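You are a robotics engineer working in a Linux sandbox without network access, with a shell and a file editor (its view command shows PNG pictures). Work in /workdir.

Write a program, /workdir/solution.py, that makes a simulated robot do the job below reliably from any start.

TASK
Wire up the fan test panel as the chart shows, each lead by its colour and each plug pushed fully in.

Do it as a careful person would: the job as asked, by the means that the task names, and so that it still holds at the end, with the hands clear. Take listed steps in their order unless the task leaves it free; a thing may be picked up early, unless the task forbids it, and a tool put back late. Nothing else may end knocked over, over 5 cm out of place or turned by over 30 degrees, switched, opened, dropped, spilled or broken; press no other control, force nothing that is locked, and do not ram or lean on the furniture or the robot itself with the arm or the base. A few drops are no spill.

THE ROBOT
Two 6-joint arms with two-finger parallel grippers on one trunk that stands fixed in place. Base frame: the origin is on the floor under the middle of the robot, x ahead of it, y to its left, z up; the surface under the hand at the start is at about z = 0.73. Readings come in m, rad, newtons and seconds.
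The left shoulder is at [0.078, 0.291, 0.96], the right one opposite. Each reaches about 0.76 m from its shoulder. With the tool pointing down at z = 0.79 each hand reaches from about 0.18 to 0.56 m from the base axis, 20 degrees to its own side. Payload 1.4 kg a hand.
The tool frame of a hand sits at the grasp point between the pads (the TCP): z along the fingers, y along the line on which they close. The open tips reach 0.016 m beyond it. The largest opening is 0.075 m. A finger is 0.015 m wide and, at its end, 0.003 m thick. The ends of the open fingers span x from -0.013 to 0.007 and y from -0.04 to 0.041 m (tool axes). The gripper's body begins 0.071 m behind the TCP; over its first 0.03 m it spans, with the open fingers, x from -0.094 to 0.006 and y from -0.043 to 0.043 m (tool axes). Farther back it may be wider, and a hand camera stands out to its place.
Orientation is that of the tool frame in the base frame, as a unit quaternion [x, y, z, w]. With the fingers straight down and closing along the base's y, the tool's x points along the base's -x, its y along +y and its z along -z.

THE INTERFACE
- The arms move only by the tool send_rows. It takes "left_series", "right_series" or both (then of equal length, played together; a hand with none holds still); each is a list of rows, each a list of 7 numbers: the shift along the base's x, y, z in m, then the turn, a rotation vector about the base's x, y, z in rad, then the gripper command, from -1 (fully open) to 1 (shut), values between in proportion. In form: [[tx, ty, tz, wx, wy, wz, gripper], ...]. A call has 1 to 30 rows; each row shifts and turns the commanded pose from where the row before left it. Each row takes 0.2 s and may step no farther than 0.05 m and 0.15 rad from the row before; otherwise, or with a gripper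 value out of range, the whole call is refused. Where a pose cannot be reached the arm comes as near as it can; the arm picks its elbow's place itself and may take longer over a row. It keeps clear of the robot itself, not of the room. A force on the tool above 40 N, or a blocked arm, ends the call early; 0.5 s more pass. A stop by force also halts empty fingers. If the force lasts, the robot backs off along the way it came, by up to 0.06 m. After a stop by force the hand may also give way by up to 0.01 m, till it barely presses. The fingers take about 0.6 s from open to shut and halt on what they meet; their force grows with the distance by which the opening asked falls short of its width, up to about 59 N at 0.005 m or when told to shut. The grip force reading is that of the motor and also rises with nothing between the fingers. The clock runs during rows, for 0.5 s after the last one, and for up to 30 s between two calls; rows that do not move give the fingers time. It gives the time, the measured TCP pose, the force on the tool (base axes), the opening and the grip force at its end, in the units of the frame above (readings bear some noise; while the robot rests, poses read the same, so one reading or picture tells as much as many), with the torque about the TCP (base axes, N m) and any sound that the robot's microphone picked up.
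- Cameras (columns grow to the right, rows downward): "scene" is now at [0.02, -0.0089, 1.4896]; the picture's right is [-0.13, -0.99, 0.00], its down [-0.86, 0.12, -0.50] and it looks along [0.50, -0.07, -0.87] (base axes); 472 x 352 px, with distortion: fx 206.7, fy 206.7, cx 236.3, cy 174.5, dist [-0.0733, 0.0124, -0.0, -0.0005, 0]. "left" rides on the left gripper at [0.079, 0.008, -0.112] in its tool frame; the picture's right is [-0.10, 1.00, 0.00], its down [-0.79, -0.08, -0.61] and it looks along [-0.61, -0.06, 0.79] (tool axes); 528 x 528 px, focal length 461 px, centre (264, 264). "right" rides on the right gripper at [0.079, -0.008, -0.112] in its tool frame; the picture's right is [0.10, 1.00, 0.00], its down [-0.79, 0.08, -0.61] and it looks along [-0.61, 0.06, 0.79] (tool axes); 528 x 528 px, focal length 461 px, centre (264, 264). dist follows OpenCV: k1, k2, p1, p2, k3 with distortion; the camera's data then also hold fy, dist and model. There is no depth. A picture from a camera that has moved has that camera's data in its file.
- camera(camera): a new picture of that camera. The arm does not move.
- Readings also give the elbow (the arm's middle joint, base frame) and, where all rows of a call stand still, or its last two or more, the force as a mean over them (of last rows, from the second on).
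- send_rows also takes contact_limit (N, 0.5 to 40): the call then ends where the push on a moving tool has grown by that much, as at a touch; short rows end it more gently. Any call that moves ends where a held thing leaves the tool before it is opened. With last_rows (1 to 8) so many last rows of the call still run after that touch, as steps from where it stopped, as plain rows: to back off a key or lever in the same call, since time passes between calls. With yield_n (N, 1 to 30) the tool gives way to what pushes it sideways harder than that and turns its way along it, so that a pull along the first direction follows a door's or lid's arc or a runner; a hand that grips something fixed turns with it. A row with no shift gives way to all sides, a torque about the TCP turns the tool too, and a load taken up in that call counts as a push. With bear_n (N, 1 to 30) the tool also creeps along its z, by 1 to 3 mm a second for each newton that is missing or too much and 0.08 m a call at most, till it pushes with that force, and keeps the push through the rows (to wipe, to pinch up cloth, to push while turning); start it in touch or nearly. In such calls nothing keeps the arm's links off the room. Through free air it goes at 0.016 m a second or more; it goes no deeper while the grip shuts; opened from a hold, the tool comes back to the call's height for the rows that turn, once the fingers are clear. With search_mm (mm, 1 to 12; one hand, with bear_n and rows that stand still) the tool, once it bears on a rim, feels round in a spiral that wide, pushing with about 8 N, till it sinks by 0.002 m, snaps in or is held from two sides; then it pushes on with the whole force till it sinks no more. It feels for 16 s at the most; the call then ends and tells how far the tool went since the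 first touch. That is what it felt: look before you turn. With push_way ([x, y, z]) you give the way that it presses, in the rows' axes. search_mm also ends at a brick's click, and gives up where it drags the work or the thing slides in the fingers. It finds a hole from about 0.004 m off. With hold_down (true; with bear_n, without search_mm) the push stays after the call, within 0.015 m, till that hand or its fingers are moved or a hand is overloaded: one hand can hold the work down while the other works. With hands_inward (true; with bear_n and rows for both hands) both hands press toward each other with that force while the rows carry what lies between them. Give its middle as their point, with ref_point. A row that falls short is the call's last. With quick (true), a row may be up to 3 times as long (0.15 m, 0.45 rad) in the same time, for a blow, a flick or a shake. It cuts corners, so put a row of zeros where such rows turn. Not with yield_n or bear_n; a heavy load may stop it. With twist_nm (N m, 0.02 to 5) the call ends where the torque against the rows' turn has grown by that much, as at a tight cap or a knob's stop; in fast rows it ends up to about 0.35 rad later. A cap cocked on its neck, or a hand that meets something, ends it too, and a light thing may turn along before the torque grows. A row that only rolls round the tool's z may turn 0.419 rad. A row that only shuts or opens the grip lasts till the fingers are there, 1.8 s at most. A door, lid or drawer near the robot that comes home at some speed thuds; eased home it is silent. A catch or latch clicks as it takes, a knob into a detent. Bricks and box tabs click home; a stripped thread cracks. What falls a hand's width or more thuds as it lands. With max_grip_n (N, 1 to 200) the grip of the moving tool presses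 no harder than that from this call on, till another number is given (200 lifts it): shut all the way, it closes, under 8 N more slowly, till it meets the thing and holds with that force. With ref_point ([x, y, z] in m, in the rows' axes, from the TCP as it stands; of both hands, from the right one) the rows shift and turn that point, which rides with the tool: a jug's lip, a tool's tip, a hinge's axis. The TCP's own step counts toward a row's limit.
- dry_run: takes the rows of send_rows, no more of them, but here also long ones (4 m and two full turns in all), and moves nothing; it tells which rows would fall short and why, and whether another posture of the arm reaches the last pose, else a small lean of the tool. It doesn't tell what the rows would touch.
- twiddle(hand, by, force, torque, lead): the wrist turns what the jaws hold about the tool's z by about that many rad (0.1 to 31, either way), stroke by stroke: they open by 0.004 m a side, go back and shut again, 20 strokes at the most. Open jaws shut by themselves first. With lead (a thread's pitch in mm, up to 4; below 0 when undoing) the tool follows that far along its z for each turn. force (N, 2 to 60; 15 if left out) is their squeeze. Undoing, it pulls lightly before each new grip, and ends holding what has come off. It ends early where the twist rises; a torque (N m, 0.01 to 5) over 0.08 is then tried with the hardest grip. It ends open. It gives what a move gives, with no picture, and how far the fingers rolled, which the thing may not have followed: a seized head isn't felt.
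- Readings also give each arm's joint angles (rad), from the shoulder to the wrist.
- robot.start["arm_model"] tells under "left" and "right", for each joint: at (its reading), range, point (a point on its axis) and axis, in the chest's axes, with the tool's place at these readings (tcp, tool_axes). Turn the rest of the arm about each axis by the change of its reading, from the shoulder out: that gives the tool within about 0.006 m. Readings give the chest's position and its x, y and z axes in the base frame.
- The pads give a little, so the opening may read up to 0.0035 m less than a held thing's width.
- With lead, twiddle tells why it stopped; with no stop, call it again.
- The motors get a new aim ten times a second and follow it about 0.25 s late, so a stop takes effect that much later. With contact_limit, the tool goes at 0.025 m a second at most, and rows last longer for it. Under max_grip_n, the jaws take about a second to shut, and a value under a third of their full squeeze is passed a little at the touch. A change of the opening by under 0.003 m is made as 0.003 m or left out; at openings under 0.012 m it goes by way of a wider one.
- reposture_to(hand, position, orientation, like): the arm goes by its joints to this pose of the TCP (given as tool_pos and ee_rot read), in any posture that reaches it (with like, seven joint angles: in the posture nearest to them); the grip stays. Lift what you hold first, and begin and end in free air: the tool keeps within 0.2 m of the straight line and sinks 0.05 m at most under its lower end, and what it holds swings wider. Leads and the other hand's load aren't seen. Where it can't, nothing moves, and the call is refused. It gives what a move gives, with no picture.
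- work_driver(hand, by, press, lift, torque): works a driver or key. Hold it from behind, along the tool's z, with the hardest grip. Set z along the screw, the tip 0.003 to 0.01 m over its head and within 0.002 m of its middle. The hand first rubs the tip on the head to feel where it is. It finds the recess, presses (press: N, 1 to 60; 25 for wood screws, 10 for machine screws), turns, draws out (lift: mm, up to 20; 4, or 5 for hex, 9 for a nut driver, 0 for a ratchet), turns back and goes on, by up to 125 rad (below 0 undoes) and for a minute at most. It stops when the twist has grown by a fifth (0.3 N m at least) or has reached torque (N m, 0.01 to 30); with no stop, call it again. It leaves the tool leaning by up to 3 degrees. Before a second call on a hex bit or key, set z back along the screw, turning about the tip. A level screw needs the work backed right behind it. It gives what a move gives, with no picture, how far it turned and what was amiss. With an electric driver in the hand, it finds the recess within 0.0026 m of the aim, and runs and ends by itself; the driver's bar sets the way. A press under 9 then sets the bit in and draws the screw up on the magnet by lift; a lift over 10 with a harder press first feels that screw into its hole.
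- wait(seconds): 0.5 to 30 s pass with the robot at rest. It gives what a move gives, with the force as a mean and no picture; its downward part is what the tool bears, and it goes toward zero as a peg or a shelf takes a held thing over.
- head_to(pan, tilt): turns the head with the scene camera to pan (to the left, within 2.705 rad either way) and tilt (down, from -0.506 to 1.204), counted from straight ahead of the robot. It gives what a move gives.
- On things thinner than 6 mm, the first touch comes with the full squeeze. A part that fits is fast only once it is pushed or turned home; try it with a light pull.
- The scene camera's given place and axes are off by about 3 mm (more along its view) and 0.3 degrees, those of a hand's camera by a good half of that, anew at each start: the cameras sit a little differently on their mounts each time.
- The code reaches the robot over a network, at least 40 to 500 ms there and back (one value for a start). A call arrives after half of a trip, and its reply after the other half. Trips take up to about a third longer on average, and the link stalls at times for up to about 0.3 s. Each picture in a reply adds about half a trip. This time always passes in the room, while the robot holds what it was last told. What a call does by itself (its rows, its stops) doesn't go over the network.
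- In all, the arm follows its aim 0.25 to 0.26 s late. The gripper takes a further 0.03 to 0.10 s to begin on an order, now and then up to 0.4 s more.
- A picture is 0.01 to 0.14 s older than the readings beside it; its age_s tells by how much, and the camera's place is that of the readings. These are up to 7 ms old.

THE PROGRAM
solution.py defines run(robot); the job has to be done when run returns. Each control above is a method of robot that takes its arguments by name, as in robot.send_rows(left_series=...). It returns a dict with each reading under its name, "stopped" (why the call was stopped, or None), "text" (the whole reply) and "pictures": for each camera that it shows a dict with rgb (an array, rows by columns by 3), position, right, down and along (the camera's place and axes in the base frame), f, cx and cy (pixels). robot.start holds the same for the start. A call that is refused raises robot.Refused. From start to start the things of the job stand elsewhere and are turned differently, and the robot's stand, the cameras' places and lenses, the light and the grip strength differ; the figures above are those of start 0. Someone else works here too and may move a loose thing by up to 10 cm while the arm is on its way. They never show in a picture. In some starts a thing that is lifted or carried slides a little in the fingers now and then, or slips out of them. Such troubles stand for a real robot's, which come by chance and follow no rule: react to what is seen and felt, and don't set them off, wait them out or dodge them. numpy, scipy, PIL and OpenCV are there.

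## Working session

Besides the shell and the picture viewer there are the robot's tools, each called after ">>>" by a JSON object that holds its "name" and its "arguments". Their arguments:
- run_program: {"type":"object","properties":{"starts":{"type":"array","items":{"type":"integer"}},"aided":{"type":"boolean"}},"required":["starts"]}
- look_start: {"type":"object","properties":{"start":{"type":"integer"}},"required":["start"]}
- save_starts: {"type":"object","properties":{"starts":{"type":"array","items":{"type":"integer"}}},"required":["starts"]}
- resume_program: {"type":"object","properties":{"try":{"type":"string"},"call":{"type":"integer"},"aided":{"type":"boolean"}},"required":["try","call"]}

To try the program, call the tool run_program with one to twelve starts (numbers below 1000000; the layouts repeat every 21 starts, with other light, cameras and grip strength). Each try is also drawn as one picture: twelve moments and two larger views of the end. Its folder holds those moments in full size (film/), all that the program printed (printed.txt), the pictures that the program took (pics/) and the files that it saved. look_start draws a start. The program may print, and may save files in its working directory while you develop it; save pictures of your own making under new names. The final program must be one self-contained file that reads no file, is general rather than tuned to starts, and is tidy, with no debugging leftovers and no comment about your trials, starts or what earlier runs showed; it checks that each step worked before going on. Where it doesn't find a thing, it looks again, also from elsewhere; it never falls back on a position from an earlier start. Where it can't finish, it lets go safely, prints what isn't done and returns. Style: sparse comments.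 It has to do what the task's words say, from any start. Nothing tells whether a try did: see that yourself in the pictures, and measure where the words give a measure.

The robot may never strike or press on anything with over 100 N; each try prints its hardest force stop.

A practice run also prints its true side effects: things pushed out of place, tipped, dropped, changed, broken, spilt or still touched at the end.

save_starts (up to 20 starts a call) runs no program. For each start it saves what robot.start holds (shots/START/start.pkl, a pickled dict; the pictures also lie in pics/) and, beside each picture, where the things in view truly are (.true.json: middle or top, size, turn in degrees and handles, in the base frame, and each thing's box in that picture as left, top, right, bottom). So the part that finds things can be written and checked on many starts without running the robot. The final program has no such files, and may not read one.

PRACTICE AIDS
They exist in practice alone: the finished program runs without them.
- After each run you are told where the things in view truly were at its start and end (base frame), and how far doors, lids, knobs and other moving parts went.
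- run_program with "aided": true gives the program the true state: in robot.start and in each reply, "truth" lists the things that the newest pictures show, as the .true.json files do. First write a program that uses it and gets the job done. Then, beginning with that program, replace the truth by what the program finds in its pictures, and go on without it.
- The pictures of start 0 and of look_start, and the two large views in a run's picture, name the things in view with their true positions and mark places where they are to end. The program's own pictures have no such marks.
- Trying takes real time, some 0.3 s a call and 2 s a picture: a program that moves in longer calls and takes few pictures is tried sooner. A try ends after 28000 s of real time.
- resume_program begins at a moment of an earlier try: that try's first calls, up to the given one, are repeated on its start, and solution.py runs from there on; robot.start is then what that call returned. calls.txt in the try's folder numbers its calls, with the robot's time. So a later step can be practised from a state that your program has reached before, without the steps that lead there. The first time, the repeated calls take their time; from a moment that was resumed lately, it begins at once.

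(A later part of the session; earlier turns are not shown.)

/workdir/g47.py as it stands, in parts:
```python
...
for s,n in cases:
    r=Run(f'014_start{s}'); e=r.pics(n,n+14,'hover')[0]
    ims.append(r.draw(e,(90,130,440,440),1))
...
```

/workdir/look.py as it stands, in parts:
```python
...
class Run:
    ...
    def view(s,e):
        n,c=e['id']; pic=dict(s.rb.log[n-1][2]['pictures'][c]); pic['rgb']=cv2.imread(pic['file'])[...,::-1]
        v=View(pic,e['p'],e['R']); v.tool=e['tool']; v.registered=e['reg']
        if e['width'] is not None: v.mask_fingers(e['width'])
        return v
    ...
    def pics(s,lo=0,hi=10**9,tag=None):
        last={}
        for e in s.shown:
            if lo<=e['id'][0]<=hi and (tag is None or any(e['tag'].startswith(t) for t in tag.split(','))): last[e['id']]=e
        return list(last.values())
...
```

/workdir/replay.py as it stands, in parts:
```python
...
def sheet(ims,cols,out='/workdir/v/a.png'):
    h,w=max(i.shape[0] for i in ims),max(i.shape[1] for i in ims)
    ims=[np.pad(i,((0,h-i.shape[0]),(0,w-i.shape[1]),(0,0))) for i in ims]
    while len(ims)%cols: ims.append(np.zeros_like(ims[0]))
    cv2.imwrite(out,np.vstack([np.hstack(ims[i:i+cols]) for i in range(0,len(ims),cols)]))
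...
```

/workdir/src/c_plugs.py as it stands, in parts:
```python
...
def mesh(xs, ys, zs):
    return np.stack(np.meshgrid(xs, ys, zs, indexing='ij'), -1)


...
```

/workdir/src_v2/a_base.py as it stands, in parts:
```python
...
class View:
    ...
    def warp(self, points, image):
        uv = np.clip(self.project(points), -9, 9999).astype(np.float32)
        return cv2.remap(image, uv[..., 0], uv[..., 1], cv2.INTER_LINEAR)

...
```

```bash
cd /workdir && sed -n 340,680p src/e_task.py
```

```text
        aside = [spot for spot in spots if free(spot.middle[1]) and abs(spot.middle[1] - goal) < 0.14]
        return self.clearest(hold.arm, aside or spots, np.array([-0.12, goal, 0]))

    def cord_hold(self, view, plug):
        """A hold on the plug's cord where that lies free, and the plug as if the cord were straight from there."""
        for again in (False, True):
            if again:
                place = trace_cord(view, plug)[-1]
                view = self.overview(self.nearest_arms(place), place) or view
            stretches = sorted(free_stretches(view, plug), key=lambda stretch: stretch[0], reverse=self.caught == plug.colour)
            for flip, (length, straight) in itertools.product((0.0, np.pi), stretches):
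                for arm, pitch in itertools.product(self.nearest_arms(plug.middle), (0.23, 0.0)):
                    hold = Hold(arm, pitch, length, flip)
                    if hold.fits(straight, self.boxes):
                        show(view, plug, straight, tag='cord')
                        return hold, straight
        return None

    def choose_hold(self, view, plug, preferred=None, toward=None):
        """How to take the plug: by the barrel, or by the cord if the barrel is covered or has failed twice."""
        by_cord = self.caught == plug.colour or is_covered(view, plug) != (self.tries_at(plug) >= 2)
        note('PLAN', plug.colour, plug.shoulder * 1000, np.degrees(plug.yaw), 'by cord' * int(by_cord), 'try', self.tries_at(plug))
        self.tried.append(plug)
        holds = [Hold(arm, pitch) for arm in self.nearest_arms(plug.middle if toward is None else toward) for pitch in (PITCH, 0.25, 0.0)]
        hold = preferred or next((hold for hold in holds if hold.fits(plug, self.boxes)), None)
        hold, held = (self.cord_hold(view, plug) if by_cord or not hold else None) or (hold, plug)
        self.caught = None
        if not hold:
            raise Setback('no hand gets at the plug')
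        return hold, held

    # Handling

    def pick(self, hold, plug):
        arm = hold.arm
        self.use(arm)
        way = arm.route(hold.pose(plug, 0.065), self.boxes)
        for _ in range(3):
            arm.move(*way, hold.pose(plug, 0.025), grip=OPENING, settle=1)
            view = self.look(arm)
            fit = fit_plug(view, plug, [0.003 if view.registered else 0.005, 0.004, 0.0007, 0.1, 0.02])
            show(view, fit, tag='hover')
            if fit is None or fit.score < (0.45 if plug.colour in HUES else 0.2) or not filled(view, fit):
                raise Setback('the plug is not where it was seen')
            note('hover', fit.score, (fit.shoulder - plug.shoulder) * 1000, np.degrees(wrap(fit.yaw - plug.yaw)))
            settled = norm(fit.shoulder - plug.shoulder) < 0.007 and abs(wrap(fit.yaw - plug.yaw)) < 0.12
            plug, way = fit, []
            if settled:
                break
        arm.reach(hold.pose(plug, 0.012), hold.pose(plug), step=0.012)
        own = plug.into(*arm.pose)
        arm.set_grip(0)
        arm.held = arm.grasped = Plug(plug.colour, own.shoulder * [1, 0, 1], unit(own.way * [1, 0, 1]))
        if not 0.0105 < arm.width < 0.0133:
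            raise Setback(f'the grip reads {arm.width * 1000:.1f} mm')
        back = next((back for back in (0.025, 0.012) if arm.reaches(hold.pose(plug, 0, back), hold.pose(plug, hold.hanging, back))), 0)
        arm.move(hold.pose(plug, 0.008, back), hold.pose(plug, hold.hanging, back), step=0.025)
        self.check_held(arm)

    def pinch(self, hold, plug):
        """Takes the cord and draws its plug out from under whatever lies on it."""
        arm = hold.arm
        self.use(arm)
        arm.move(*arm.route(hold.pose(plug, 0.065), self.boxes), hold.pose(plug, 0.03), grip=hold.opening, settle=1)
        view = self.look(arm)
        across = np.arange(-0.008, 0.0081, 0.0005)
        patch = plug.points(mesh(np.linspace(-0.006, 0.006, 5) - hold.length, across, 0))
        profile = gaussian_filter1d(view.at(view.project(patch), colours(view).of[plug.colour] * view.free).mean(0)[:, 0], 3)
        show(view, plug, tag='hover cord')
        note('cord', profile.max(), across[profile.argmax()] * 1000)
        if profile.max() < 0.4:
            raise Setback('the cord is not where it was seen')
        plug = Plug(plug.colour, plug.points(Y * across[np.argmax(profile - 20 * abs(across))]), plug.way)
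        arm.reach(hold.pose(plug, 0.012), hold.pose(plug), step=0.012)
        arm.set_grip(0)
        note('pinched', arm.width * 1000)
        if not 0.001 < arm.width < 0.006:
            raise Setback(f'the grip on the cord reads {arm.width * 1000:.1f} mm')
        back = next((back for back in (0.06, 0.04, 0.02) if arm.reaches(hold.pose(plug, 0.01, back), hold.pose(plug, hold.hanging, back))), 0)
        arm.move(hold.pose(plug, 0.012, back), hold.pose(plug, hold.hanging, back), step=0.02)
        show(self.look(arm), tag='drawn')  # dev
        if arm.width < 0.001:
            raise Setback('the cord has left the fingers')

    def check_held(self, arm):
        """Looks at the plug in the hand, since it may have slid."""
        view = self.look(arm)
        if arm.width < 0.009:
            raise Setback('the plug has left the fingers')
        guess = arm.grasped.out_of(*view.tool)
        fit = fit_plug(view, guess, [0.0012, 0.0005, 0.0012, 0.01, 0.02], False)
        wide = fit_plug(view, guess, [0.003, 0.0005, 0.004, 0.01, 0.12], False)
        note('fits', fit and fit.score, wide and wide.score, wide and (wide.tip - guess.tip) * 1000)
        if wide and wide.score > max(0.5, fit.score + 0.25 if fit else 0):
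            fit, arm.grasped = wide, wide.into(*view.tool)
            note('SLID', (wide.tip - guess.tip) * 1000)
        show(view, fit, tag='held')
        if fit and fit.score > 0.35:
            arm.held = fit.into(*view.tool)
        note('held', arm.held.shoulder * 1000, arm.held.way, 'tip', arm.tip * 1000)
        return view

    def carry(self, arm, goal):
        """Poses that take what the hand holds over the wired leads to above the goal, clear of the sockets."""
        p, R = arm.pose
        start, above = ((np.array([min(p[0], -0.1), p[1], max(p[2], CARRY_Z)]), R) for p, R in ((p, R), goal))
        start = start if arm.reaches(start, margin=0.0) else (p, R)
        return [start] + arm.route(above if arm.reaches(above, margin=0.0) else goal, self.boxes, start)

    def put_down(self, hold, spot):
        poses = hold.laying(spot)
        hold.arm.haul(*self.carry(hold.arm, poses[0]), poses[0])
        hold.arm.move(*poses[1:], step=0.03)
        self.let_go(hold.arm)
        self.places[spot.colour].insert(0, spot)

    def let_go(self, arm):
        """Opens the fingers and draws them off by the first way that is within reach."""
        p, R = arm.pose
        arm.held, arm.push = None, np.zeros(6)
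        arm.send(arm.rows_to(arm.q, grip=OPENING - 0.002) + arm.still(2))
        inward = 0.03 * np.sign(self.calibration.to_panel(arm.chain.points[0], R)[0][1] - p[1])
        for back, aside in ((1, 0), (0, 0), (1, inward)):
            poses = (p + R @ [0.008, 0, -0.02] * [back, back, 1], R), (np.r_[p[:2] + [-0.02 * back, aside], max(p[2], 0.05) + 0.045], R)
            if arm.reaches(*poses, margin=0.0):
                return arm.move(*poses, step=0.025)

    def approach(self, arm, k):
        """Ends with the pin just before the socket, the shoulder's backlash taken up the way the push will load it."""
        goal = plug_pose(arm.held, socket(k) + [-0.006, 0, -0.004])
        side = np.sign((self.calibration.to_base(*goal)[0] - arm.chain.points[0])[1])
        return [(goal[0] + [-0.03, 0.005 * side, 0.01], goal[1]), (goal[0] + [-0.008, 0.004 * side, 0], goal[1]), goal]

    def slide_held(self, arm, view, distance):
        """Moves the estimate of the held plug along the line of sight, where the picture tells least."""
        ray = arm.tip - view.p
        shift = (ray / ray[0] * distance) @ arm.pose[1]
        arm.held, arm.grasped = (Plug(plug.colour, plug.shoulder + shift, plug.way) for plug in (arm.held, arm.grasped))

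    def drive(self, arm, k, depth, force):
        """Pushes the plug along the socket's axis, bearing down more and more to free a jam. Tells whether it snapped."""
        base, rest = (arm.lead(*plug_pose(arm.held, socket(k) + X * x), arm.q)[0] for x in (depth + FLEX * force, depth))
        rows = arm.loaded(base, force, 0.04 * force)
        for share in (0.0, 0.06, 0.12, 0.18, 0.24):
            rows += arm.loaded(base, force, -share * force)
        return 'snap' in arm.send(rows + arm.loaded(rest, 1.0) + arm.still(1))[1]

    def touch(self, arm, goal):
        """Sets the pin on the face at the goal."""
        for _ in range(3):
            self.check_held(arm)
            if abs((attitude(0, PITCH) @ arm.held.way)[2]) > 0.25:
                raise Setback('the plug has turned in the fingers')
            arm.steer(goal)
            arm.press(TOUCH)
            view = self.check_held(arm)
            note('touch', (arm.tip - goal) * 1000)
            if abs(arm.tip[1] - goal[1]) < 0.0016:
                arm.slide(goal[2])
                return view
            arm.press(0.0)
        raise Setback('the pin cannot be aimed')

    def enter(self, arm, k):
        """Gets the pin into the socket's mouth. Tells whether it has snapped home already."""
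        poses = self.approach(arm, k)
        arm.haul(*self.carry(arm, poses[0]), poses[0])
        for offset in ([0, 0], [0, -0.8], [0, 1.5], [1.8, 0], [-1.8, 0], [0, -2.2]):
            arm.move(*self.approach(arm, k)[1:])
            view = self.touch(arm, socket(k) + np.r_[0, offset[0], offset[1] - 0.4] / 1000)
            touched = arm.tip[0]
            snapped = self.drive(arm, k, 0.006, 13)
            note('test', NAMES[k], 'touched', touched * 1000, 'tip', (arm.tip - socket(k)) * 1000, snapped)
            if snapped or arm.tip[0] > min(touched + 0.0035, 0.0065):
                return snapped
            self.slide_held(arm, view, float(np.clip(0.001 - touched, -0.002, 0.002)))
        raise Setback('the pin did not find the socket')

    def seat(self, arm, k, forces=(23, 27, 31, 34, 34)):
        """Pushes harder and harder till the plug snaps home."""
        for force in forces:
            snapped = self.drive(arm, k, 0.01, force)
            off = arm.tip - socket(k)
            note('seat', force, 'tip', off * 1000, 'snap' * snapped)
            if snapped or off[0] < 0.003 or norm(off[1:]) > 0.009:
                break
        return snapped

    def insert(self, arm, k):
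        snapped = self.enter(arm, k) or self.seat(arm, k)
        note('RESULT', NAMES[k], snapped)
        if not snapped and arm.tip[0] < 0.007:
            raise Setback('the plug did not go in')
        self.taken.add(k)
        if snapped:
            self.snapped.add(k)
        self.let_go(arm)

    def push_home(self, k, gap):
        """Takes a plug that sticks in its socket and pushes it again."""
        arm = next(arm for arm in self.nearest_arms(socket(k)) if self.can_insert(arm, k))
        plug = Plug(self.chart[k], socket(k) - X * gap, X)
        p, R = Hold(arm).pose(plug, SOCKET_Z - AXIS_Z)
        self.use(arm)
        arm.move(*arm.route((p + [-0.02, 0, 0.045], R), self.boxes), grip=OPENING - 0.002, settle=1)
        self.look(arm)
        arm.reach((p + R @ [0.008, 0, -0.02], R), (p, R), step=0.015)
        own = plug.into(*arm.pose)
        arm.set_grip(0)
        arm.held = arm.grasped = Plug(plug.colour, own.shoulder * [1, 0, 1], own.way)
        before = arm.tip[0]
        if arm.width > 0.009 and (self.seat(arm, k, (26, 31, 34)) or k in self.snapped and arm.tip[0] < before + 0.002):
            self.done.add(k)
        self.let_go(arm)

    def take(self, hold, held, plug):
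        (self.pinch if hold.length else self.pick)(hold, held)
        self.places[plug.colour].remove(plug)

    def advance(self, colour):
        """One step with a lead: a plug goes into its socket, or to a place from which it can."""
        view, plugs = self.spot(colour)
        plug, k = self.pairing(plugs, self.free_sockets(colour))
        if self.laid and self.laid[1] in self.free_sockets(colour):
            plug, k = next(((plug, self.laid[1]) for plug in plugs if norm(plug.middle - self.laid[0].middle) < 0.05), (plug, k))
        direct, self.laid = self.inserting_hold(plug, k), None
        hold, held = self.choose_hold(view, plug, direct)
        spot = None if hold is direct else self.handy_spot(plug, hold, k)
        self.take(hold, held, plug)
        if spot:
            note('MOVE', colour, NAMES[k], 'by cord' if hold.length else 'by barrel', spot.shoulder * 1000)
            self.put_down(hold, spot)
            self.laid = spot, k
        else:
            self.insert(hold.arm, k)

    def set_aside(self, hint, zones):
        """Moves a plug that lies in the first of these zones out of all of them."""
        view, plugs = self.survey(hint.colour, self.nearest_arms(hint.middle), hint.middle)
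        plugs = [plug for plug in plugs if within(plug, zones[0])]
        if plugs:
            plug = max(plugs, key=lambda plug: abs(plug.middle[1] - np.mean(zones[0])))
            hold, held = self.choose_hold(view, plug, toward=Y * min(zones[0], key=lambda edge: abs(edge - plug.middle[1])))
            spot = self.spot_aside(plug, hold, zones)
            self.take(hold, held, plug)
            note('ASIDE', plug.colour, 'by cord' if hold.length else 'by barrel', spot.shoulder * 1000)
            self.put_down(hold, spot)

    def wire(self, colour, later):
        """Wires one lead, after clearing its strip of the leads that come later."""
        for n, other in reversed(list(enumerate(later))):
            zones = [self.zone(before, other) for before in (colour, *later[:n]) if self.free_sockets(before)]
            for _ in range(6 * (len(self.free_sockets(other)) == 2)):
                hints = [plug for plug in self.places[other] if plug.score > 0.3 and within(plug, zones[0])]
                if hints:
                    self.attempt(self.set_aside, hints[0], zones)
        for _ in range(10):
            if self.free_sockets(colour):
                self.attempt(self.advance, colour)

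    def recover(self):
        """Lays down whatever a hand holds and lifts the hand."""
        for arm in self.arms:
            p, R = arm.pose
            if arm.grip == 0 and arm.width > 0.001 and p[2] > 0.03:
                for x, own in itertools.product((min(p[0], -0.12), -0.1, p[0], p[0] + 0.04), (R, attitude(0, 0.23))):
                    poses = (np.r_[x, p[1:]], own), (np.r_[x, p[1], 0.021], own)
                    if arm.reaches(*poses, margin=0.0) and clearance(poses[1], OPENING, PANEL) > 0:
                        arm.send(arm.rows(*poses, step=0.03))
                        break
            if arm.held:
                lying = arm.held.out_of(*arm.pose)
                self.places[lying.colour].insert(0, Plug(lying.colour, lying.shoulder, lying.way, 1.0))
            if arm.grip == 0 and arm.width > 0.001 or arm.pose[0][2] < 0.08:
                self.let_go(arm)
            arm.held = None

    def attempt(self, step, *arguments):
        try:
            return step(*arguments)
        except Setback as setback:
            note('SETBACK', setback)
            if isinstance(setback, Caught):
                self.caught = self.tried[-1].colour
        try:
            self.recover()
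        except Setback as setback:
            note('SETBACK in recovery', setback)

    def inspect(self):
        """Looks at every plug in the panel; one that has come out is wired anew, one that stands off is pushed again."""
        gaps = {}
        for k in sorted(self.taken):
            for aside in (0.02, -0.02, 0.05):
                if k not in gaps:
                    place = socket(k) - 0.04 * X - aside * Y
                    view = self.attempt(self.overview, self.nearest_arms(place), place)
                    gaps = {**(self.socket_gaps(view, self.taken) if view else {}), **gaps}
                    show(view, tag='inspect') if view else None  # dev
        for k in sorted(self.taken):
            if gaps.get(k) == np.inf:
                self.taken, self.snapped, self.done = (own - {k} for own in (self.taken, self.snapped, self.done))
            elif k in self.snapped and gaps.get(k, 0) < 0.0023:
                self.done.add(k)
            elif k not in self.done:
                note('PUSH AGAIN', NAMES[k], gaps.get(k))
                self.attempt(self.push_home, k, max(gaps.get(k, 0.003), 0))

    def work(self):
        self.find_panel()
        self.calibrate()
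        order = self.order()
        note('ORDER', order)
        for _ in range(3):
            for n, colour in enumerate(order):
                if self.free_sockets(colour):
                    if self.taken:
                        self.attempt(self.refresh)
                    self.wire(colour, order[n + 1:])
            self.inspect()
            if len(self.done) == len(NAMES):
                break
        for arm in self.arms:
            self.attempt(self.park, arm)
        show(self.head_view(), tag='end')  # dev


def run(robot):
    job = Wiring(robot)
    try:
        job.work()
    except Setback as setback:
        print('Stopped:', setback)
    missing = [name for k, name in enumerate(NAMES) if k not in job.done]
    print('Not done: ' + ', '.join(missing) if missing else 'All leads are wired.')
```

```bash
cd /workdir && ls runs | tail -30 && ls *.py | tr '\n' ' ' && cat build.py && cat timeline.py && cat truthlib.py && diff <(sed -n '/class Wiring/,$p' src_v2/e_task.py) <(sed -n '/class Wiring/,$p' src/e_task.py) | head -150
```

```text
006_start10
006_start2
007_start10
007_start2
008_start0
008_start10
008_start2
008_start3
008_start4
008_start5
009_start0
010_start2
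010_start4
011_start2
011_start4
012_start4
013_start2
013_start4
014_start0
014_start1
014_start10
014_start11
014_start2
014_start3
014_start4
014_start5
014_start6
014_start7
014_start8
014_start9
build.py ends.py g1.py g10.py g11.py g12.py g13.py g14.py g15.py g16.py g17.py g18.py g19.py g2.py g20.py g21.py g22.py g23.py g24.py g25.py g26.py g27.py g28.py g29.py g3.py g30.py g31.py g32.py g33.py g34.py g35.py g36.py g37.py g38.py g39.py g4.py g40.py g41.py g42.py g43.py g44.py g45.py g46.py g47.py g48.py g5.py g6.py g7.py g8.py g9.py harness.py kin.py look.py mkresume.py mont.py pan.py r1.py r2.py r3.py replay.py reshow.py solution.py summ.py t1.py timeline.py truthlib.py undefined.py x1.py x2.py x3.py x4.py x5.py x6.py import sys,glob,re
def source(extra=()):
    return '\n\n'.join(open(f).read().strip('\n')+'\n' for f in sorted(glob.glob('/workdir/src/*.py'))+list(extra))
if __name__=='__main__':
    if sys.argv[1:]==['final']:
        s=''.join(l for l in source().splitlines(True) if not re.match(r'\s*(note|show)\(',l) and not l.rstrip().endswith('# dev'))
    else:
        s=source(sys.argv[1:])+open('/workdir/harness.py').read()
    compile(s,'solution.py','exec'); open('/workdir/solution.py','w').write(s); print(len(s.splitlines()),'lines')
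from look import *
ims=[]; N=int(sys.argv[1])
for n in sys.argv[2:]:
    r=Run(n); own=[]
    for e in r.pics(tag='scene,end')[:N]:
        v=r.view(e); g=mesh(np.arange(.03,-.31,-.0018),np.arange(.5,-.5,-.0018),.005)[:,:,0]
        im=v.warp(g,v.rgb)[...,::-1].astype(np.uint8).copy(); cv2.putText(im,f"{n[-7:]} #{e['id'][0]}",(3,180),0,.5,(0,255,255),1); own.append(im)
    ims+=own+[np.zeros_like(own[0])]*(N-len(own))
k=len(sys.argv)-2
sheet([ims[c*N+i] for i in range(N) for c in range(k)],k)
from look import *
import functools
def origin(r):
    """true panel origin in the base frame, from seated plugs"""
    if hasattr(r,'o'): return r.o
    seen=[t for n,k,x in r.rb.log if isinstance(x,dict) for t in x.get('truth',[]) if 'plug' in t['name'] and abs(t['centre'][2]-.772)<.0006]
    est=[l for l in open(r.d+'/notes.txt') if l.startswith('panel')][-1]
    est=np.array([float(v) for v in est.split('[')[1].split(']')[0].split()])/1000
    r.o=np.array([round(est[0]/.01)*.01,round(est[1]/.01)*.01,.73])
    c=np.array([t['centre'] for t in seen if abs(t['centre'][0]+.014-est[0])<.012])
    if len(c):
        dy=c[:,1,None]-SOCKET_Y-est[1]; dy=dy[np.arange(len(c)),abs(dy).argmin(1)]
        r.o=np.array([np.median(c[:,0])+.014,est[1]+np.median(dy),.73])
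    return r.o
def true_plugs(r,e,colour=None):
    out=[]
    for t in r.truth(e) or []:
        if 'plug' in t['name'] and (colour is None or t['name'].startswith(colour)):
            c=np.array(t['centre'])-origin(r); way=heading(np.radians(t['yaw']+90)); 
            if way[0]<0: way=-way
            p=Plug(t['name'].split()[0],c+way*.01375,way,1.0); p.c=c; p.tilt=t['tilt']; out.append(p)
    return out
def entries(names,tag,reg=None):
    for n in names:
        r=Run(n)
        for e in r.pics(tag=tag):
            if reg is None or e['reg']==reg: yield r,e
R8=[f'008_start{s}' for s in (0,2,3,4,5,10)]
3a4,12
>     def zone(self, colour, other):
>         """The strip that the other lead's plugs have to leave before this lead is wired over it.
> 
>         A plug left inside a wired loop links the two leads, and leads with far-apart sockets are too short for that.
>         """
>         own = SOCKET_Y[self.sockets(colour)]
>         margin = 0.06 if abs(own.mean() - SOCKET_Y[self.sockets(other)].mean()) > 0.3 else NEAR_MARGIN
>         return own.min() - margin, own.max() + margin
> 
5,7c14,33
<         """The leads in the order in which their cords come to lie least on loose plugs."""
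<         cost = {(a, b): hindrance(self.sockets(a), self.places[b][:2]) for a, b in itertools.permutations(COLOURS, 2)}
<         return min(itertools.permutations(COLOURS), key=lambda order: sum(cost[pair] for pair in itertools.combinations(order, 2)))
---
>         """The leads in the order in which the fewest plugs have to be moved aside or come to lie under a cord."""
>         zones = {pair: self.zone(*pair) for pair in itertools.permutations(COLOURS, 2)}
>         ends = {colour: sorted(SOCKET_Y[self.sockets(colour)]) for colour in COLOURS}
> 
>         def cost(order):
>             places, total = {colour: [plug.middle[1] for plug in self.places[colour][:2]] for colour in order}, 0.0
>             for (n, colour), (m, other) in itertools.combinations(enumerate(order), 2):
>                 for i, y in enumerate(places[other]):
>                     if zones[colour, other][0] < y < zones[colour, other][1]:
>                         banned = [zones[before, other] for before in order[n:m]]
>                         edges = [edge for low, high in banned for edge in (low - 0.03, high + 0.03)]
>                         free = [edge for edge in edges if not any(low < edge < high for low, high in banned)]
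>                         new = places[other][i] = min(free, key=lambda edge: abs(edge - y))
>                         buried = sum(abs(new - own) < 0.07 for before in order[n:m] for own in places[before])
>                         total += 1 + abs(new - y) / 0.3 + 0.5 * buried
>                     elif ends[colour][0] - 0.03 < y < ends[colour][1] + 0.03:
>                         total += 0.8
>             return total + sum(abs(y - sum(ends[colour]) / 2) for colour in order for y in places[colour]) / 0.2
> 
>         return min(itertools.permutations(COLOURS), key=cost)
28c54
<     def spot(self, colour, sockets):
---
>     def spot(self, colour):
33c59
<                 plug, k = self.pairing([Plug(colour, hint.shoulder, X) for hint in hints], sockets)
---
>                 plug, k = self.pairing([Plug(colour, hint.shoulder, X) for hint in hints], self.free_sockets(colour))
36,40c62,63
<             view = self.overview(arms, place + Y * 0.03 * ((len(self.tried) + 1) % 3 - 1) * bool(hints and self.tries_at(hints[0])))
<             plugs = lying_plugs(view, colour, self.boxes, place, 0.17) if view else []
<             note('found', *[np.r_[plug.middle * 1000, np.degrees(plug.yaw), plug.score] for plug in plugs])
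<             show(view, *plugs, tag='lying ' + colour) if view else None  # dev
<             plugs = [plug for plug in plugs if self.tries_at(plug) < 4 and plug.score > 0.7 * plugs[0].score][:len(sockets)]
---
>                 place = place + Y * 0.03 * ((len(self.tried) + 1) % 3 - 1) * bool(self.tries_at(hints[0]))
>             view, plugs = self.survey(colour, arms, place)
42d64
<                 self.places[colour] = plugs + [old for old in self.places[colour] if norm(old.middle - place) > 0.12]
47,55c69,77
<     def free_spot(self, plug, k, hold):
<         """A clear place on the table where the hold can lay the plug, and from which it can be taken to socket k."""
<         yaw = np.sign(plug.yaw) * 1.3 if hold.flip else 0.0
<         mates = [socket(m) for m in self.sockets(plug.colour) if m in self.taken or m == k]
<         spots = [Plug(plug.colour, p, heading(yaw)) for p in mesh(np.arange(-0.17, -0.05, 0.02), np.arange(-0.42, 0.43, 0.02), AXIS_Z).reshape(-1, 3)
<                  if all(norm(p - mate) < CORD_REACH + 0.04 for mate in mates)]
<         spots = [spot for spot in spots if hold.arm.reaches(*hold.laying(spot)[::len(hold.laying(spot)) - 1]) and hold.fits(spot, self.boxes)]
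<         handy = [spot for spot in spots if all(self.inserting_hold(Plug(plug.colour, spot.shoulder + [dx, dy, 0], heading(yaw)), k)
<                                                for dx, dy, yaw in ((0.01, 0.02, -0.2), (-0.01, -0.02, 0.2)))]
---
>     def spots(self, plug, hold, near):
>         """Places on the table, within the cord's reach of these sockets, where the hold can lay the plug."""
>         way = heading(np.sign(plug.yaw) * 1.3 if hold.flip else 0.0)
>         grid = mesh(np.arange(-0.17, -0.05, 0.02), np.arange(-0.44, 0.45, 0.02), AXIS_Z).reshape(-1, 3)
>         spots = [Plug(plug.colour, p, way, 1.0) for p in grid if all(norm(p - socket(k)) < CORD_REACH + 0.04 for k in near)]
>         return [spot for spot in spots if hold.arm.reaches(hold.laying(spot)[0], hold.laying(spot)[-1]) and hold.fits(spot, self.boxes)]
> 
>     def clearest(self, arm, spots, target):
>         """Of the spots about the one nearest to the target, that with the least lying on it."""
58,61c80,82
<         target = (plug.shoulder + socket(k) - 0.1 * X) / 2
<         nearest = min(handy or spots, key=lambda spot: norm(spot.shoulder - target))
<         spots = [spot for spot in handy or spots if abs(spot.shoulder[1] - nearest.shoulder[1]) < 0.14]
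<         view = self.overview([hold.arm], np.mean([spot.middle for spot in spots], 0))
---
>         nearest = min(spots, key=lambda spot: norm(spot.shoulder - target))
>         spots = [spot for spot in spots if abs(spot.shoulder[1] - nearest.shoulder[1]) < 0.14]
>         view = self.overview([arm], np.mean([spot.middle for spot in spots], 0))
73a95,111
>     def handy_spot(self, plug, hold, k):
>         """A place to lay the plug from which it can be taken to socket k."""
>         spots = self.spots(plug, hold, [m for m in self.sockets(plug.colour) if m in self.taken or m == k])
>         handy = [spot for spot in spots if all(self.inserting_hold(Plug(plug.colour, spot.shoulder + [dx, dy, 0], heading(yaw)), k)
>                                                for dx, dy, yaw in ((0.01, 0.02, -0.2), (-0.01, -0.02, 0.2)))]
>         return self.clearest(hold.arm, handy or spots, (plug.shoulder + socket(k) - 0.1 * X) / 2)
> 
>     def spot_aside(self, plug, hold, zones):
>         """A place to lay the plug outside the zones, or as near to that as the hold gets."""
>         def free(y):
>             return all(not low - 0.015 < y < high + 0.015 for low, high in zones)
> 
>         goal = min(filter(free, np.arange(-0.44, 0.45, 0.02)), key=lambda y: abs(y - plug.middle[1]), default=0.44)
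>         spots = self.spots(plug, hold, [])
>         aside = [spot for spot in spots if free(spot.middle[1]) and abs(spot.middle[1] - goal) < 0.14]
>         return self.clearest(hold.arm, aside or spots, np.array([-0.12, goal, 0]))
> 
80c118,119
<             for (length, straight), flip in ((stretch, flip) for flip in (0.0, np.pi) for stretch in free_stretches(view, plug)):
---
>             stretches = sorted(free_stretches(view, plug), key=lambda stretch: stretch[0], reverse=self.caught == plug.colour)
>             for flip, (length, straight) in itertools.product((0.0, np.pi), stretches):
87a127,139
>     def choose_hold(self, view, plug, preferred=None, toward=None):
>         """How to take the plug: by the barrel, or by the cord if the barrel is covered or has failed twice."""
>         by_cord = self.caught == plug.colour or is_covered(view, plug) != (self.tries_at(plug) >= 2)
>         note('PLAN', plug.colour, plug.shoulder * 1000, np.degrees(plug.yaw), 'by cord' * int(by_cord), 'try', self.tries_at(plug))
>         self.tried.append(plug)
>         holds = [Hold(arm, pitch) for arm in self.nearest_arms(plug.middle if toward is None else toward) for pitch in (PITCH, 0.25, 0.0)]
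>         hold = preferred or next((hold for hold in holds if hold.fits(plug, self.boxes)), None)
>         hold, held = (self.cord_hold(view, plug) if by_cord or not hold else None) or (hold, plug)
>         self.caught = None
>         if not hold:
>             raise Setback('no hand gets at the plug')
>         return hold, held
> 
168c220,221
<         hold.arm.move(*self.carry(hold.arm, poses[0]), *poses, step=0.03)
---
>         hold.arm.haul(*self.carry(hold.arm, poses[0]), poses[0])
>         hold.arm.move(*poses[1:], step=0.03)
185,187c238,239
<         goal = plug_pose(arm.held, socket(k) + [-0.006, 0, -0.003])
<         out = self.calibration.to_base(*goal)[0] - arm.chain.points[0]
<         side = np.sign(out[1])
---
>         goal = plug_pose(arm.held, socket(k) + [-0.006, 0, -0.004])
>         side = np.sign((self.calibration.to_base(*goal)[0] - arm.chain.points[0])[1])
196,201c248,258
<     def enter(self, arm, k):
<         """Gets the pin into the socket's mouth. Tells whether it has snapped home already."""
<         poses = self.approach(arm, k)
<         arm.move(*self.carry(arm, poses[0]), *poses, step=0.03)
<         for offset in ([0, 0], [0, 0], [0, 1.8], [0, -1.8], [1.8, 0], [-1.8, 0]):
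<             goal = socket(k) + np.r_[0, offset] / 1000
---
>     def drive(self, arm, k, depth, force):
>         """Pushes the plug along the socket's axis, bearing down more and more to free a jam. Tells whether it snapped."""
>         base, rest = (arm.lead(*plug_pose(arm.held, socket(k) + X * x), arm.q)[0] for x in (depth + FLEX * force, depth))
>         rows = arm.loaded(base, force, 0.04 * force)
>         for share in (0.0, 0.06, 0.12, 0.18, 0.24):
>             rows += arm.loaded(base, force, -share * force)
>         return 'snap' in arm.send(rows + arm.loaded(rest, 1.0) + arm.still(1))[1]
> 
>     def touch(self, arm, goal):
>         """Sets the pin on the face at the goal."""
```

View /workdir/start0/pics/000_scene.png

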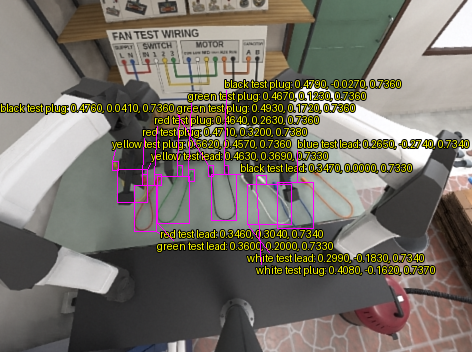

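```bash
cd /workdir && cat look.py harness.py mkresume.py summ.py && sed -n '/def hindrance/,/^class /p' src_v2/e_task.py && python3 timeline.py 1 014_start0 014_start1 014_start2 >/dev/null; cat > g49.py <<'E'
from look import *
ims=[]
for s in range(12):
    r=Run(f'014_start{s}'); e=r.pics(tag='scene')[0]
    v=r.view(e); g=mesh(np.arange(.03,-.33,-.0016),np.arange(.55,-.55,-.0016),.005)[:,:,0]
    im=v.warp(g,v.rgb)[...,::-1].astype(np.uint8).copy(); cv2.putText(im,f"{s}",(3,215),0,.6,(0,255,255),1); ims.append(im)
sheet(ims,2)
E
python3 g49.py
```

```text
from replay import *
G=load(build.source(),None,quiet=True); globals().update({k:v for k,v in G.items() if k not in('run','shown')})
class Run:
    def __init__(s,name):
        s.d='/workdir/runs/'+name; s.rb=Fake(s.d); s.shown=pickle.load(open(s.d+'/shown.pkl','rb'))
    def view(s,e):
        n,c=e['id']; pic=dict(s.rb.log[n-1][2]['pictures'][c]); pic['rgb']=cv2.imread(pic['file'])[...,::-1]
        v=View(pic,e['p'],e['R']); v.tool=e['tool']; v.registered=e['reg']
        if e['width'] is not None: v.mask_fingers(e['width'])
        return v
    def plugs(s,e): return [Plug(*p) for p in e['plugs']]
    def truth(s,e): return s.rb.log[e['id'][0]-1][2].get('truth')
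    def at(s,n): return [e for e in s.shown if e['id'][0]==n][-1]
    def pics(s,lo=0,hi=10**9,tag=None):
        last={}
        for e in s.shown:
            if lo<=e['id'][0]<=hi and (tag is None or any(e['tag'].startswith(t) for t in tag.split(','))): last[e['id']]=e
        return list(last.values())
    def draw(s,e,crop=None,scale=1,plugs=None,v=None):
        v=v or s.view(e)
        if v.dist is not None: crop,scale=(70,135,400,285),max(2,scale)
        return render(G,(e['id'][0],v,s.plugs(e) if plugs is None else plugs,s.d.split('start')[-1]+' '+e['tag'],(v.p,v.R)),crop or (0,130,528,528),scale)
if __name__=='__main__':
    r=Run(sys.argv[1]); es=r.pics(int(sys.argv[2]),int(sys.argv[3]),sys.argv[4] if len(sys.argv)>4 else None)
    ims=[r.draw(e) for e in es[:16]]; ims=[cv2.resize(i,(528,int(528*i.shape[0]/i.shape[1]))) for i in ims]; sheet(ims,4 if len(ims)>9 else 3); print(len(es))


import pickle as _pickle, traceback as _tb
_notes, _run = [], run
def note(*a):
    _notes.append(' '.join(np.array2string(np.asarray(x), precision=2, suppress_small=True, max_line_width=200) if isinstance(x, np.ndarray) else '%.3f' % x if isinstance(x, float) else str(x) for x in a))
_shown, _count = [], [0]
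def show(view, *plugs, tag=''):
    _shown.append(dict(n=_count[0], id=view.id, p=view.p, R=view.R, tool=view.tool, width=getattr(view, 'width', None), reg=view.registered, tag=tag,
                       plugs=[(p.colour, p.shoulder, p.way, p.score) for p in plugs if p is not None]))
_init, _mask = View.__init__, View.mask_fingers
def _tagged(self, picture, *a):
    _init(self, picture, *a); self.id = picture.get('id')
def _masked(self, width):
    _mask(self, width); self.width = width
View.__init__, View.mask_fingers = _tagged, _masked
class _Recorder:
    def __init__(s, robot): s.robot, s.start, s.Refused, s.log = robot, robot.start, robot.Refused, []
    def __getattr__(s, name):
        def call(**k):
            try: r = getattr(s.robot, name)(**k)
            except s.Refused as e:
                s.log.append((name, k, str(e))); note('#%d %s REFUSED %s' % (len(s.log), name, e)); raise
            _count[0] = len(s.log) + 1
            for c, p in r.get('pictures', {}).items(): p['id'] = (_count[0], c)
            s.log.append((name, k, {**r, 'pictures': {c: {a: b for a, b in p.items() if a != 'rgb'} for c, p in r.get('pictures', {}).items()}}))
            note('   #%d %s t=%s %s' % (len(s.log), name, r.get('time'), r.get('stopped') or ''))
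            return r
        return call
def run(robot):
    rec = _Recorder(robot)
    try: _run(rec)
    except Exception: print(_tb.format_exc()); note(_tb.format_exc())
    _pickle.dump((robot.start, rec.log), open('log.pkl', 'wb'))
    _pickle.dump(_shown, open('shown.pkl', 'wb'))
    open('notes.txt', 'w').write('\n'.join(_notes) + '\n')
"""python3 mkresume.py RUN:CALL[,RUN:CALL...] extra.py -> solution.py with the job's state at those calls built in"""
from replay import *
import base64,zlib,copy
def plain(o):
    if type(o).__name__ in('Plug','Lettering'): return ('obj',type(o).__name__,plain(o.__dict__))
    if isinstance(o,dict): return {k:plain(v) for k,v in o.items()}
    if isinstance(o,(list,tuple)): return type(o)(plain(v) for v in o)
    return copy.deepcopy(o)
def state(name,N):
    cache=f'/workdir/v/state_{name}_{N}.pkl'
    if os.path.exists(cache): return pickle.load(open(cache,'rb'))
    d='/workdir/runs/'+name; rb=Fake(d,N); G=load(open(d+'/solution.py').read().split('import pickle as _pickle')[0],rb,True); out={}; jobs=[]
    init=G['Bench'].__init__
    def new(self,r): init(self,r); jobs.append(self)
    G['Bench'].__init__=new
    def hook(fn):
        old=getattr(G['Arm'],fn)
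        def f(self,*a,**k):
            r=old(self,*a,**k)
            if rb.n==N:
                j=jobs[0]; skip=('robot','chain','chains','calibration','arms')
                out.update(job=plain({k:v for k,v in j.__dict__.items() if k not in skip}),cal=plain({k:v for k,v in j.calibration.__dict__.items() if k not in skip}),
                           arms=[plain({k:v for k,v in a.__dict__.items() if k not in skip}) for a in j.arms],model=rb.start['arm_model'],chest=rb.start['chest position'])
            return r
        setattr(G['Arm'],fn,f)
    hook('send'); hook('look')
    try: G['run'](rb)
    except End: pass
    out['key']=np.r_[rb.log[N-1][2]['left_tool_pos'],rb.log[N-1][2]['right_tool_pos']]
    pickle.dump(out,open(cache,'wb')); return out
RESTORE='''
import base64 as _b, zlib as _z, pickle as _p
def restore(robot):
    def live(o):
        if isinstance(o, tuple) and len(o) == 3 and isinstance(o[0], str) and o[0] == 'obj':
            x = object.__new__(globals()[o[1]]); x.__dict__.update(live(o[2])); return x
        if isinstance(o, dict): return {k: live(v) for k, v in o.items()}
        if isinstance(o, (list, tuple)): return type(o)(live(v) for v in o)
        return o
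    key = np.r_[robot.start['left_tool_pos'], robot.start['right_tool_pos']]
    s = min(_p.loads(_z.decompress(_b.b64decode(_STATES))), key=lambda s: norm(s['key'] - key)); print('state off by', norm(s['key'] - key))
    robot.start['arm_model'], robot.start['chest position'] = s['model'], s['chest']
    job = Wiring(robot); job.__dict__.update(live(s['job'])); job.calibration.__dict__.update(live(s['cal']))
    for arm, own in zip(job.arms, s['arms']): arm.__dict__.update(live(own))
    return job
'''
if __name__=='__main__':
    states=[state(a.split(':')[0],int(a.split(':')[1])) for a in sys.argv[1].split(',')]
    open('/workdir/v/restore.py','w').write('_STATES = %r\n'%base64.b64encode(zlib.compress(pickle.dumps(states))).decode()+RESTORE)
    s=build.source(['/workdir/v/restore.py',sys.argv[2]])+open('/workdir/harness.py').read(); compile(s,'s','exec'); open('/workdir/solution.py','w').write(s); print(len(s))
import sys,re
def summ(n,limit=10**9):
    out=[];call=0
    for l in open(f'runs/{n}/notes.txt'):
        m=re.match(r'\s+#(\d+) ',l)
        if m: call=int(m[1])
        w=l.split()
        if not w: continue
        nums=lambda: [round(float(v)) for v in l.split('[')[1].split(']')[0].split()[:2]]
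        if w[0]=='ORDER': out.append(' '.join(re.findall(r"'(\w+)'",l))+' ::')
        elif w[0]=='PLAN': out.append('\n  #%d %s%s%s'%(call,w[1],nums(),'C' if 'by cord' in l else ''))
        elif w[0]=='ASIDE': out.append('aside%s%s'%('C' if 'by cord' in l else '',nums()))
        elif w[0]=='MOVE': out.append('move%s%s'%('C' if 'by cord' in l else '',nums()))
        elif w[0]=='SETBACK': out.append('!'+' '.join(w[1:])[:48])
        elif w[0]=='RESULT': out.append('=>'+w[1]+('' if w[2]=='True' else '(no snap)'))
        elif w[0]=='test': out.append('t')
        elif w[0]=='seat': out.append('s')
        elif w[0]=='SLID': out.append('slid')
        elif w[0]=='PUSH': out.append('\n  #%d again %s %s'%(call,w[2],w[3]))
        elif w[0]=='Traceback': out.append('CRASH')
    lines=' '.join(out).split('\n')
    return lines
if __name__=='__main__':
    for n in sys.argv[2:]:
        L=summ(n); print(n,L[0],'|'.join(l.strip() for l in L[1:int(sys.argv[1])]),len(L))
def hindrance(sockets, plugs):
    """How much a lead wired to these sockets would lie in the way of another's loose plugs."""
    middle, half = SOCKET_Y[sockets].mean(), abs(np.diff(SOCKET_Y[sockets])[0]) / 2
    angles = np.linspace(0, np.pi, 40)
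    loop = np.c_[-0.03 - np.sqrt(max(0.19 ** 2 - half ** 2, 0.001)) * np.sin(angles), middle + half * np.cos(angles)]
    apart = [np.linalg.norm(loop - plug.middle[:2], axis=1).min() for plug in plugs]
    return sum(np.exp(-(own / 0.03) ** 2) + 0.3 * (abs(plug.middle[1] - middle) < half) for own, plug in zip(apart, plugs))


class Bench:
```

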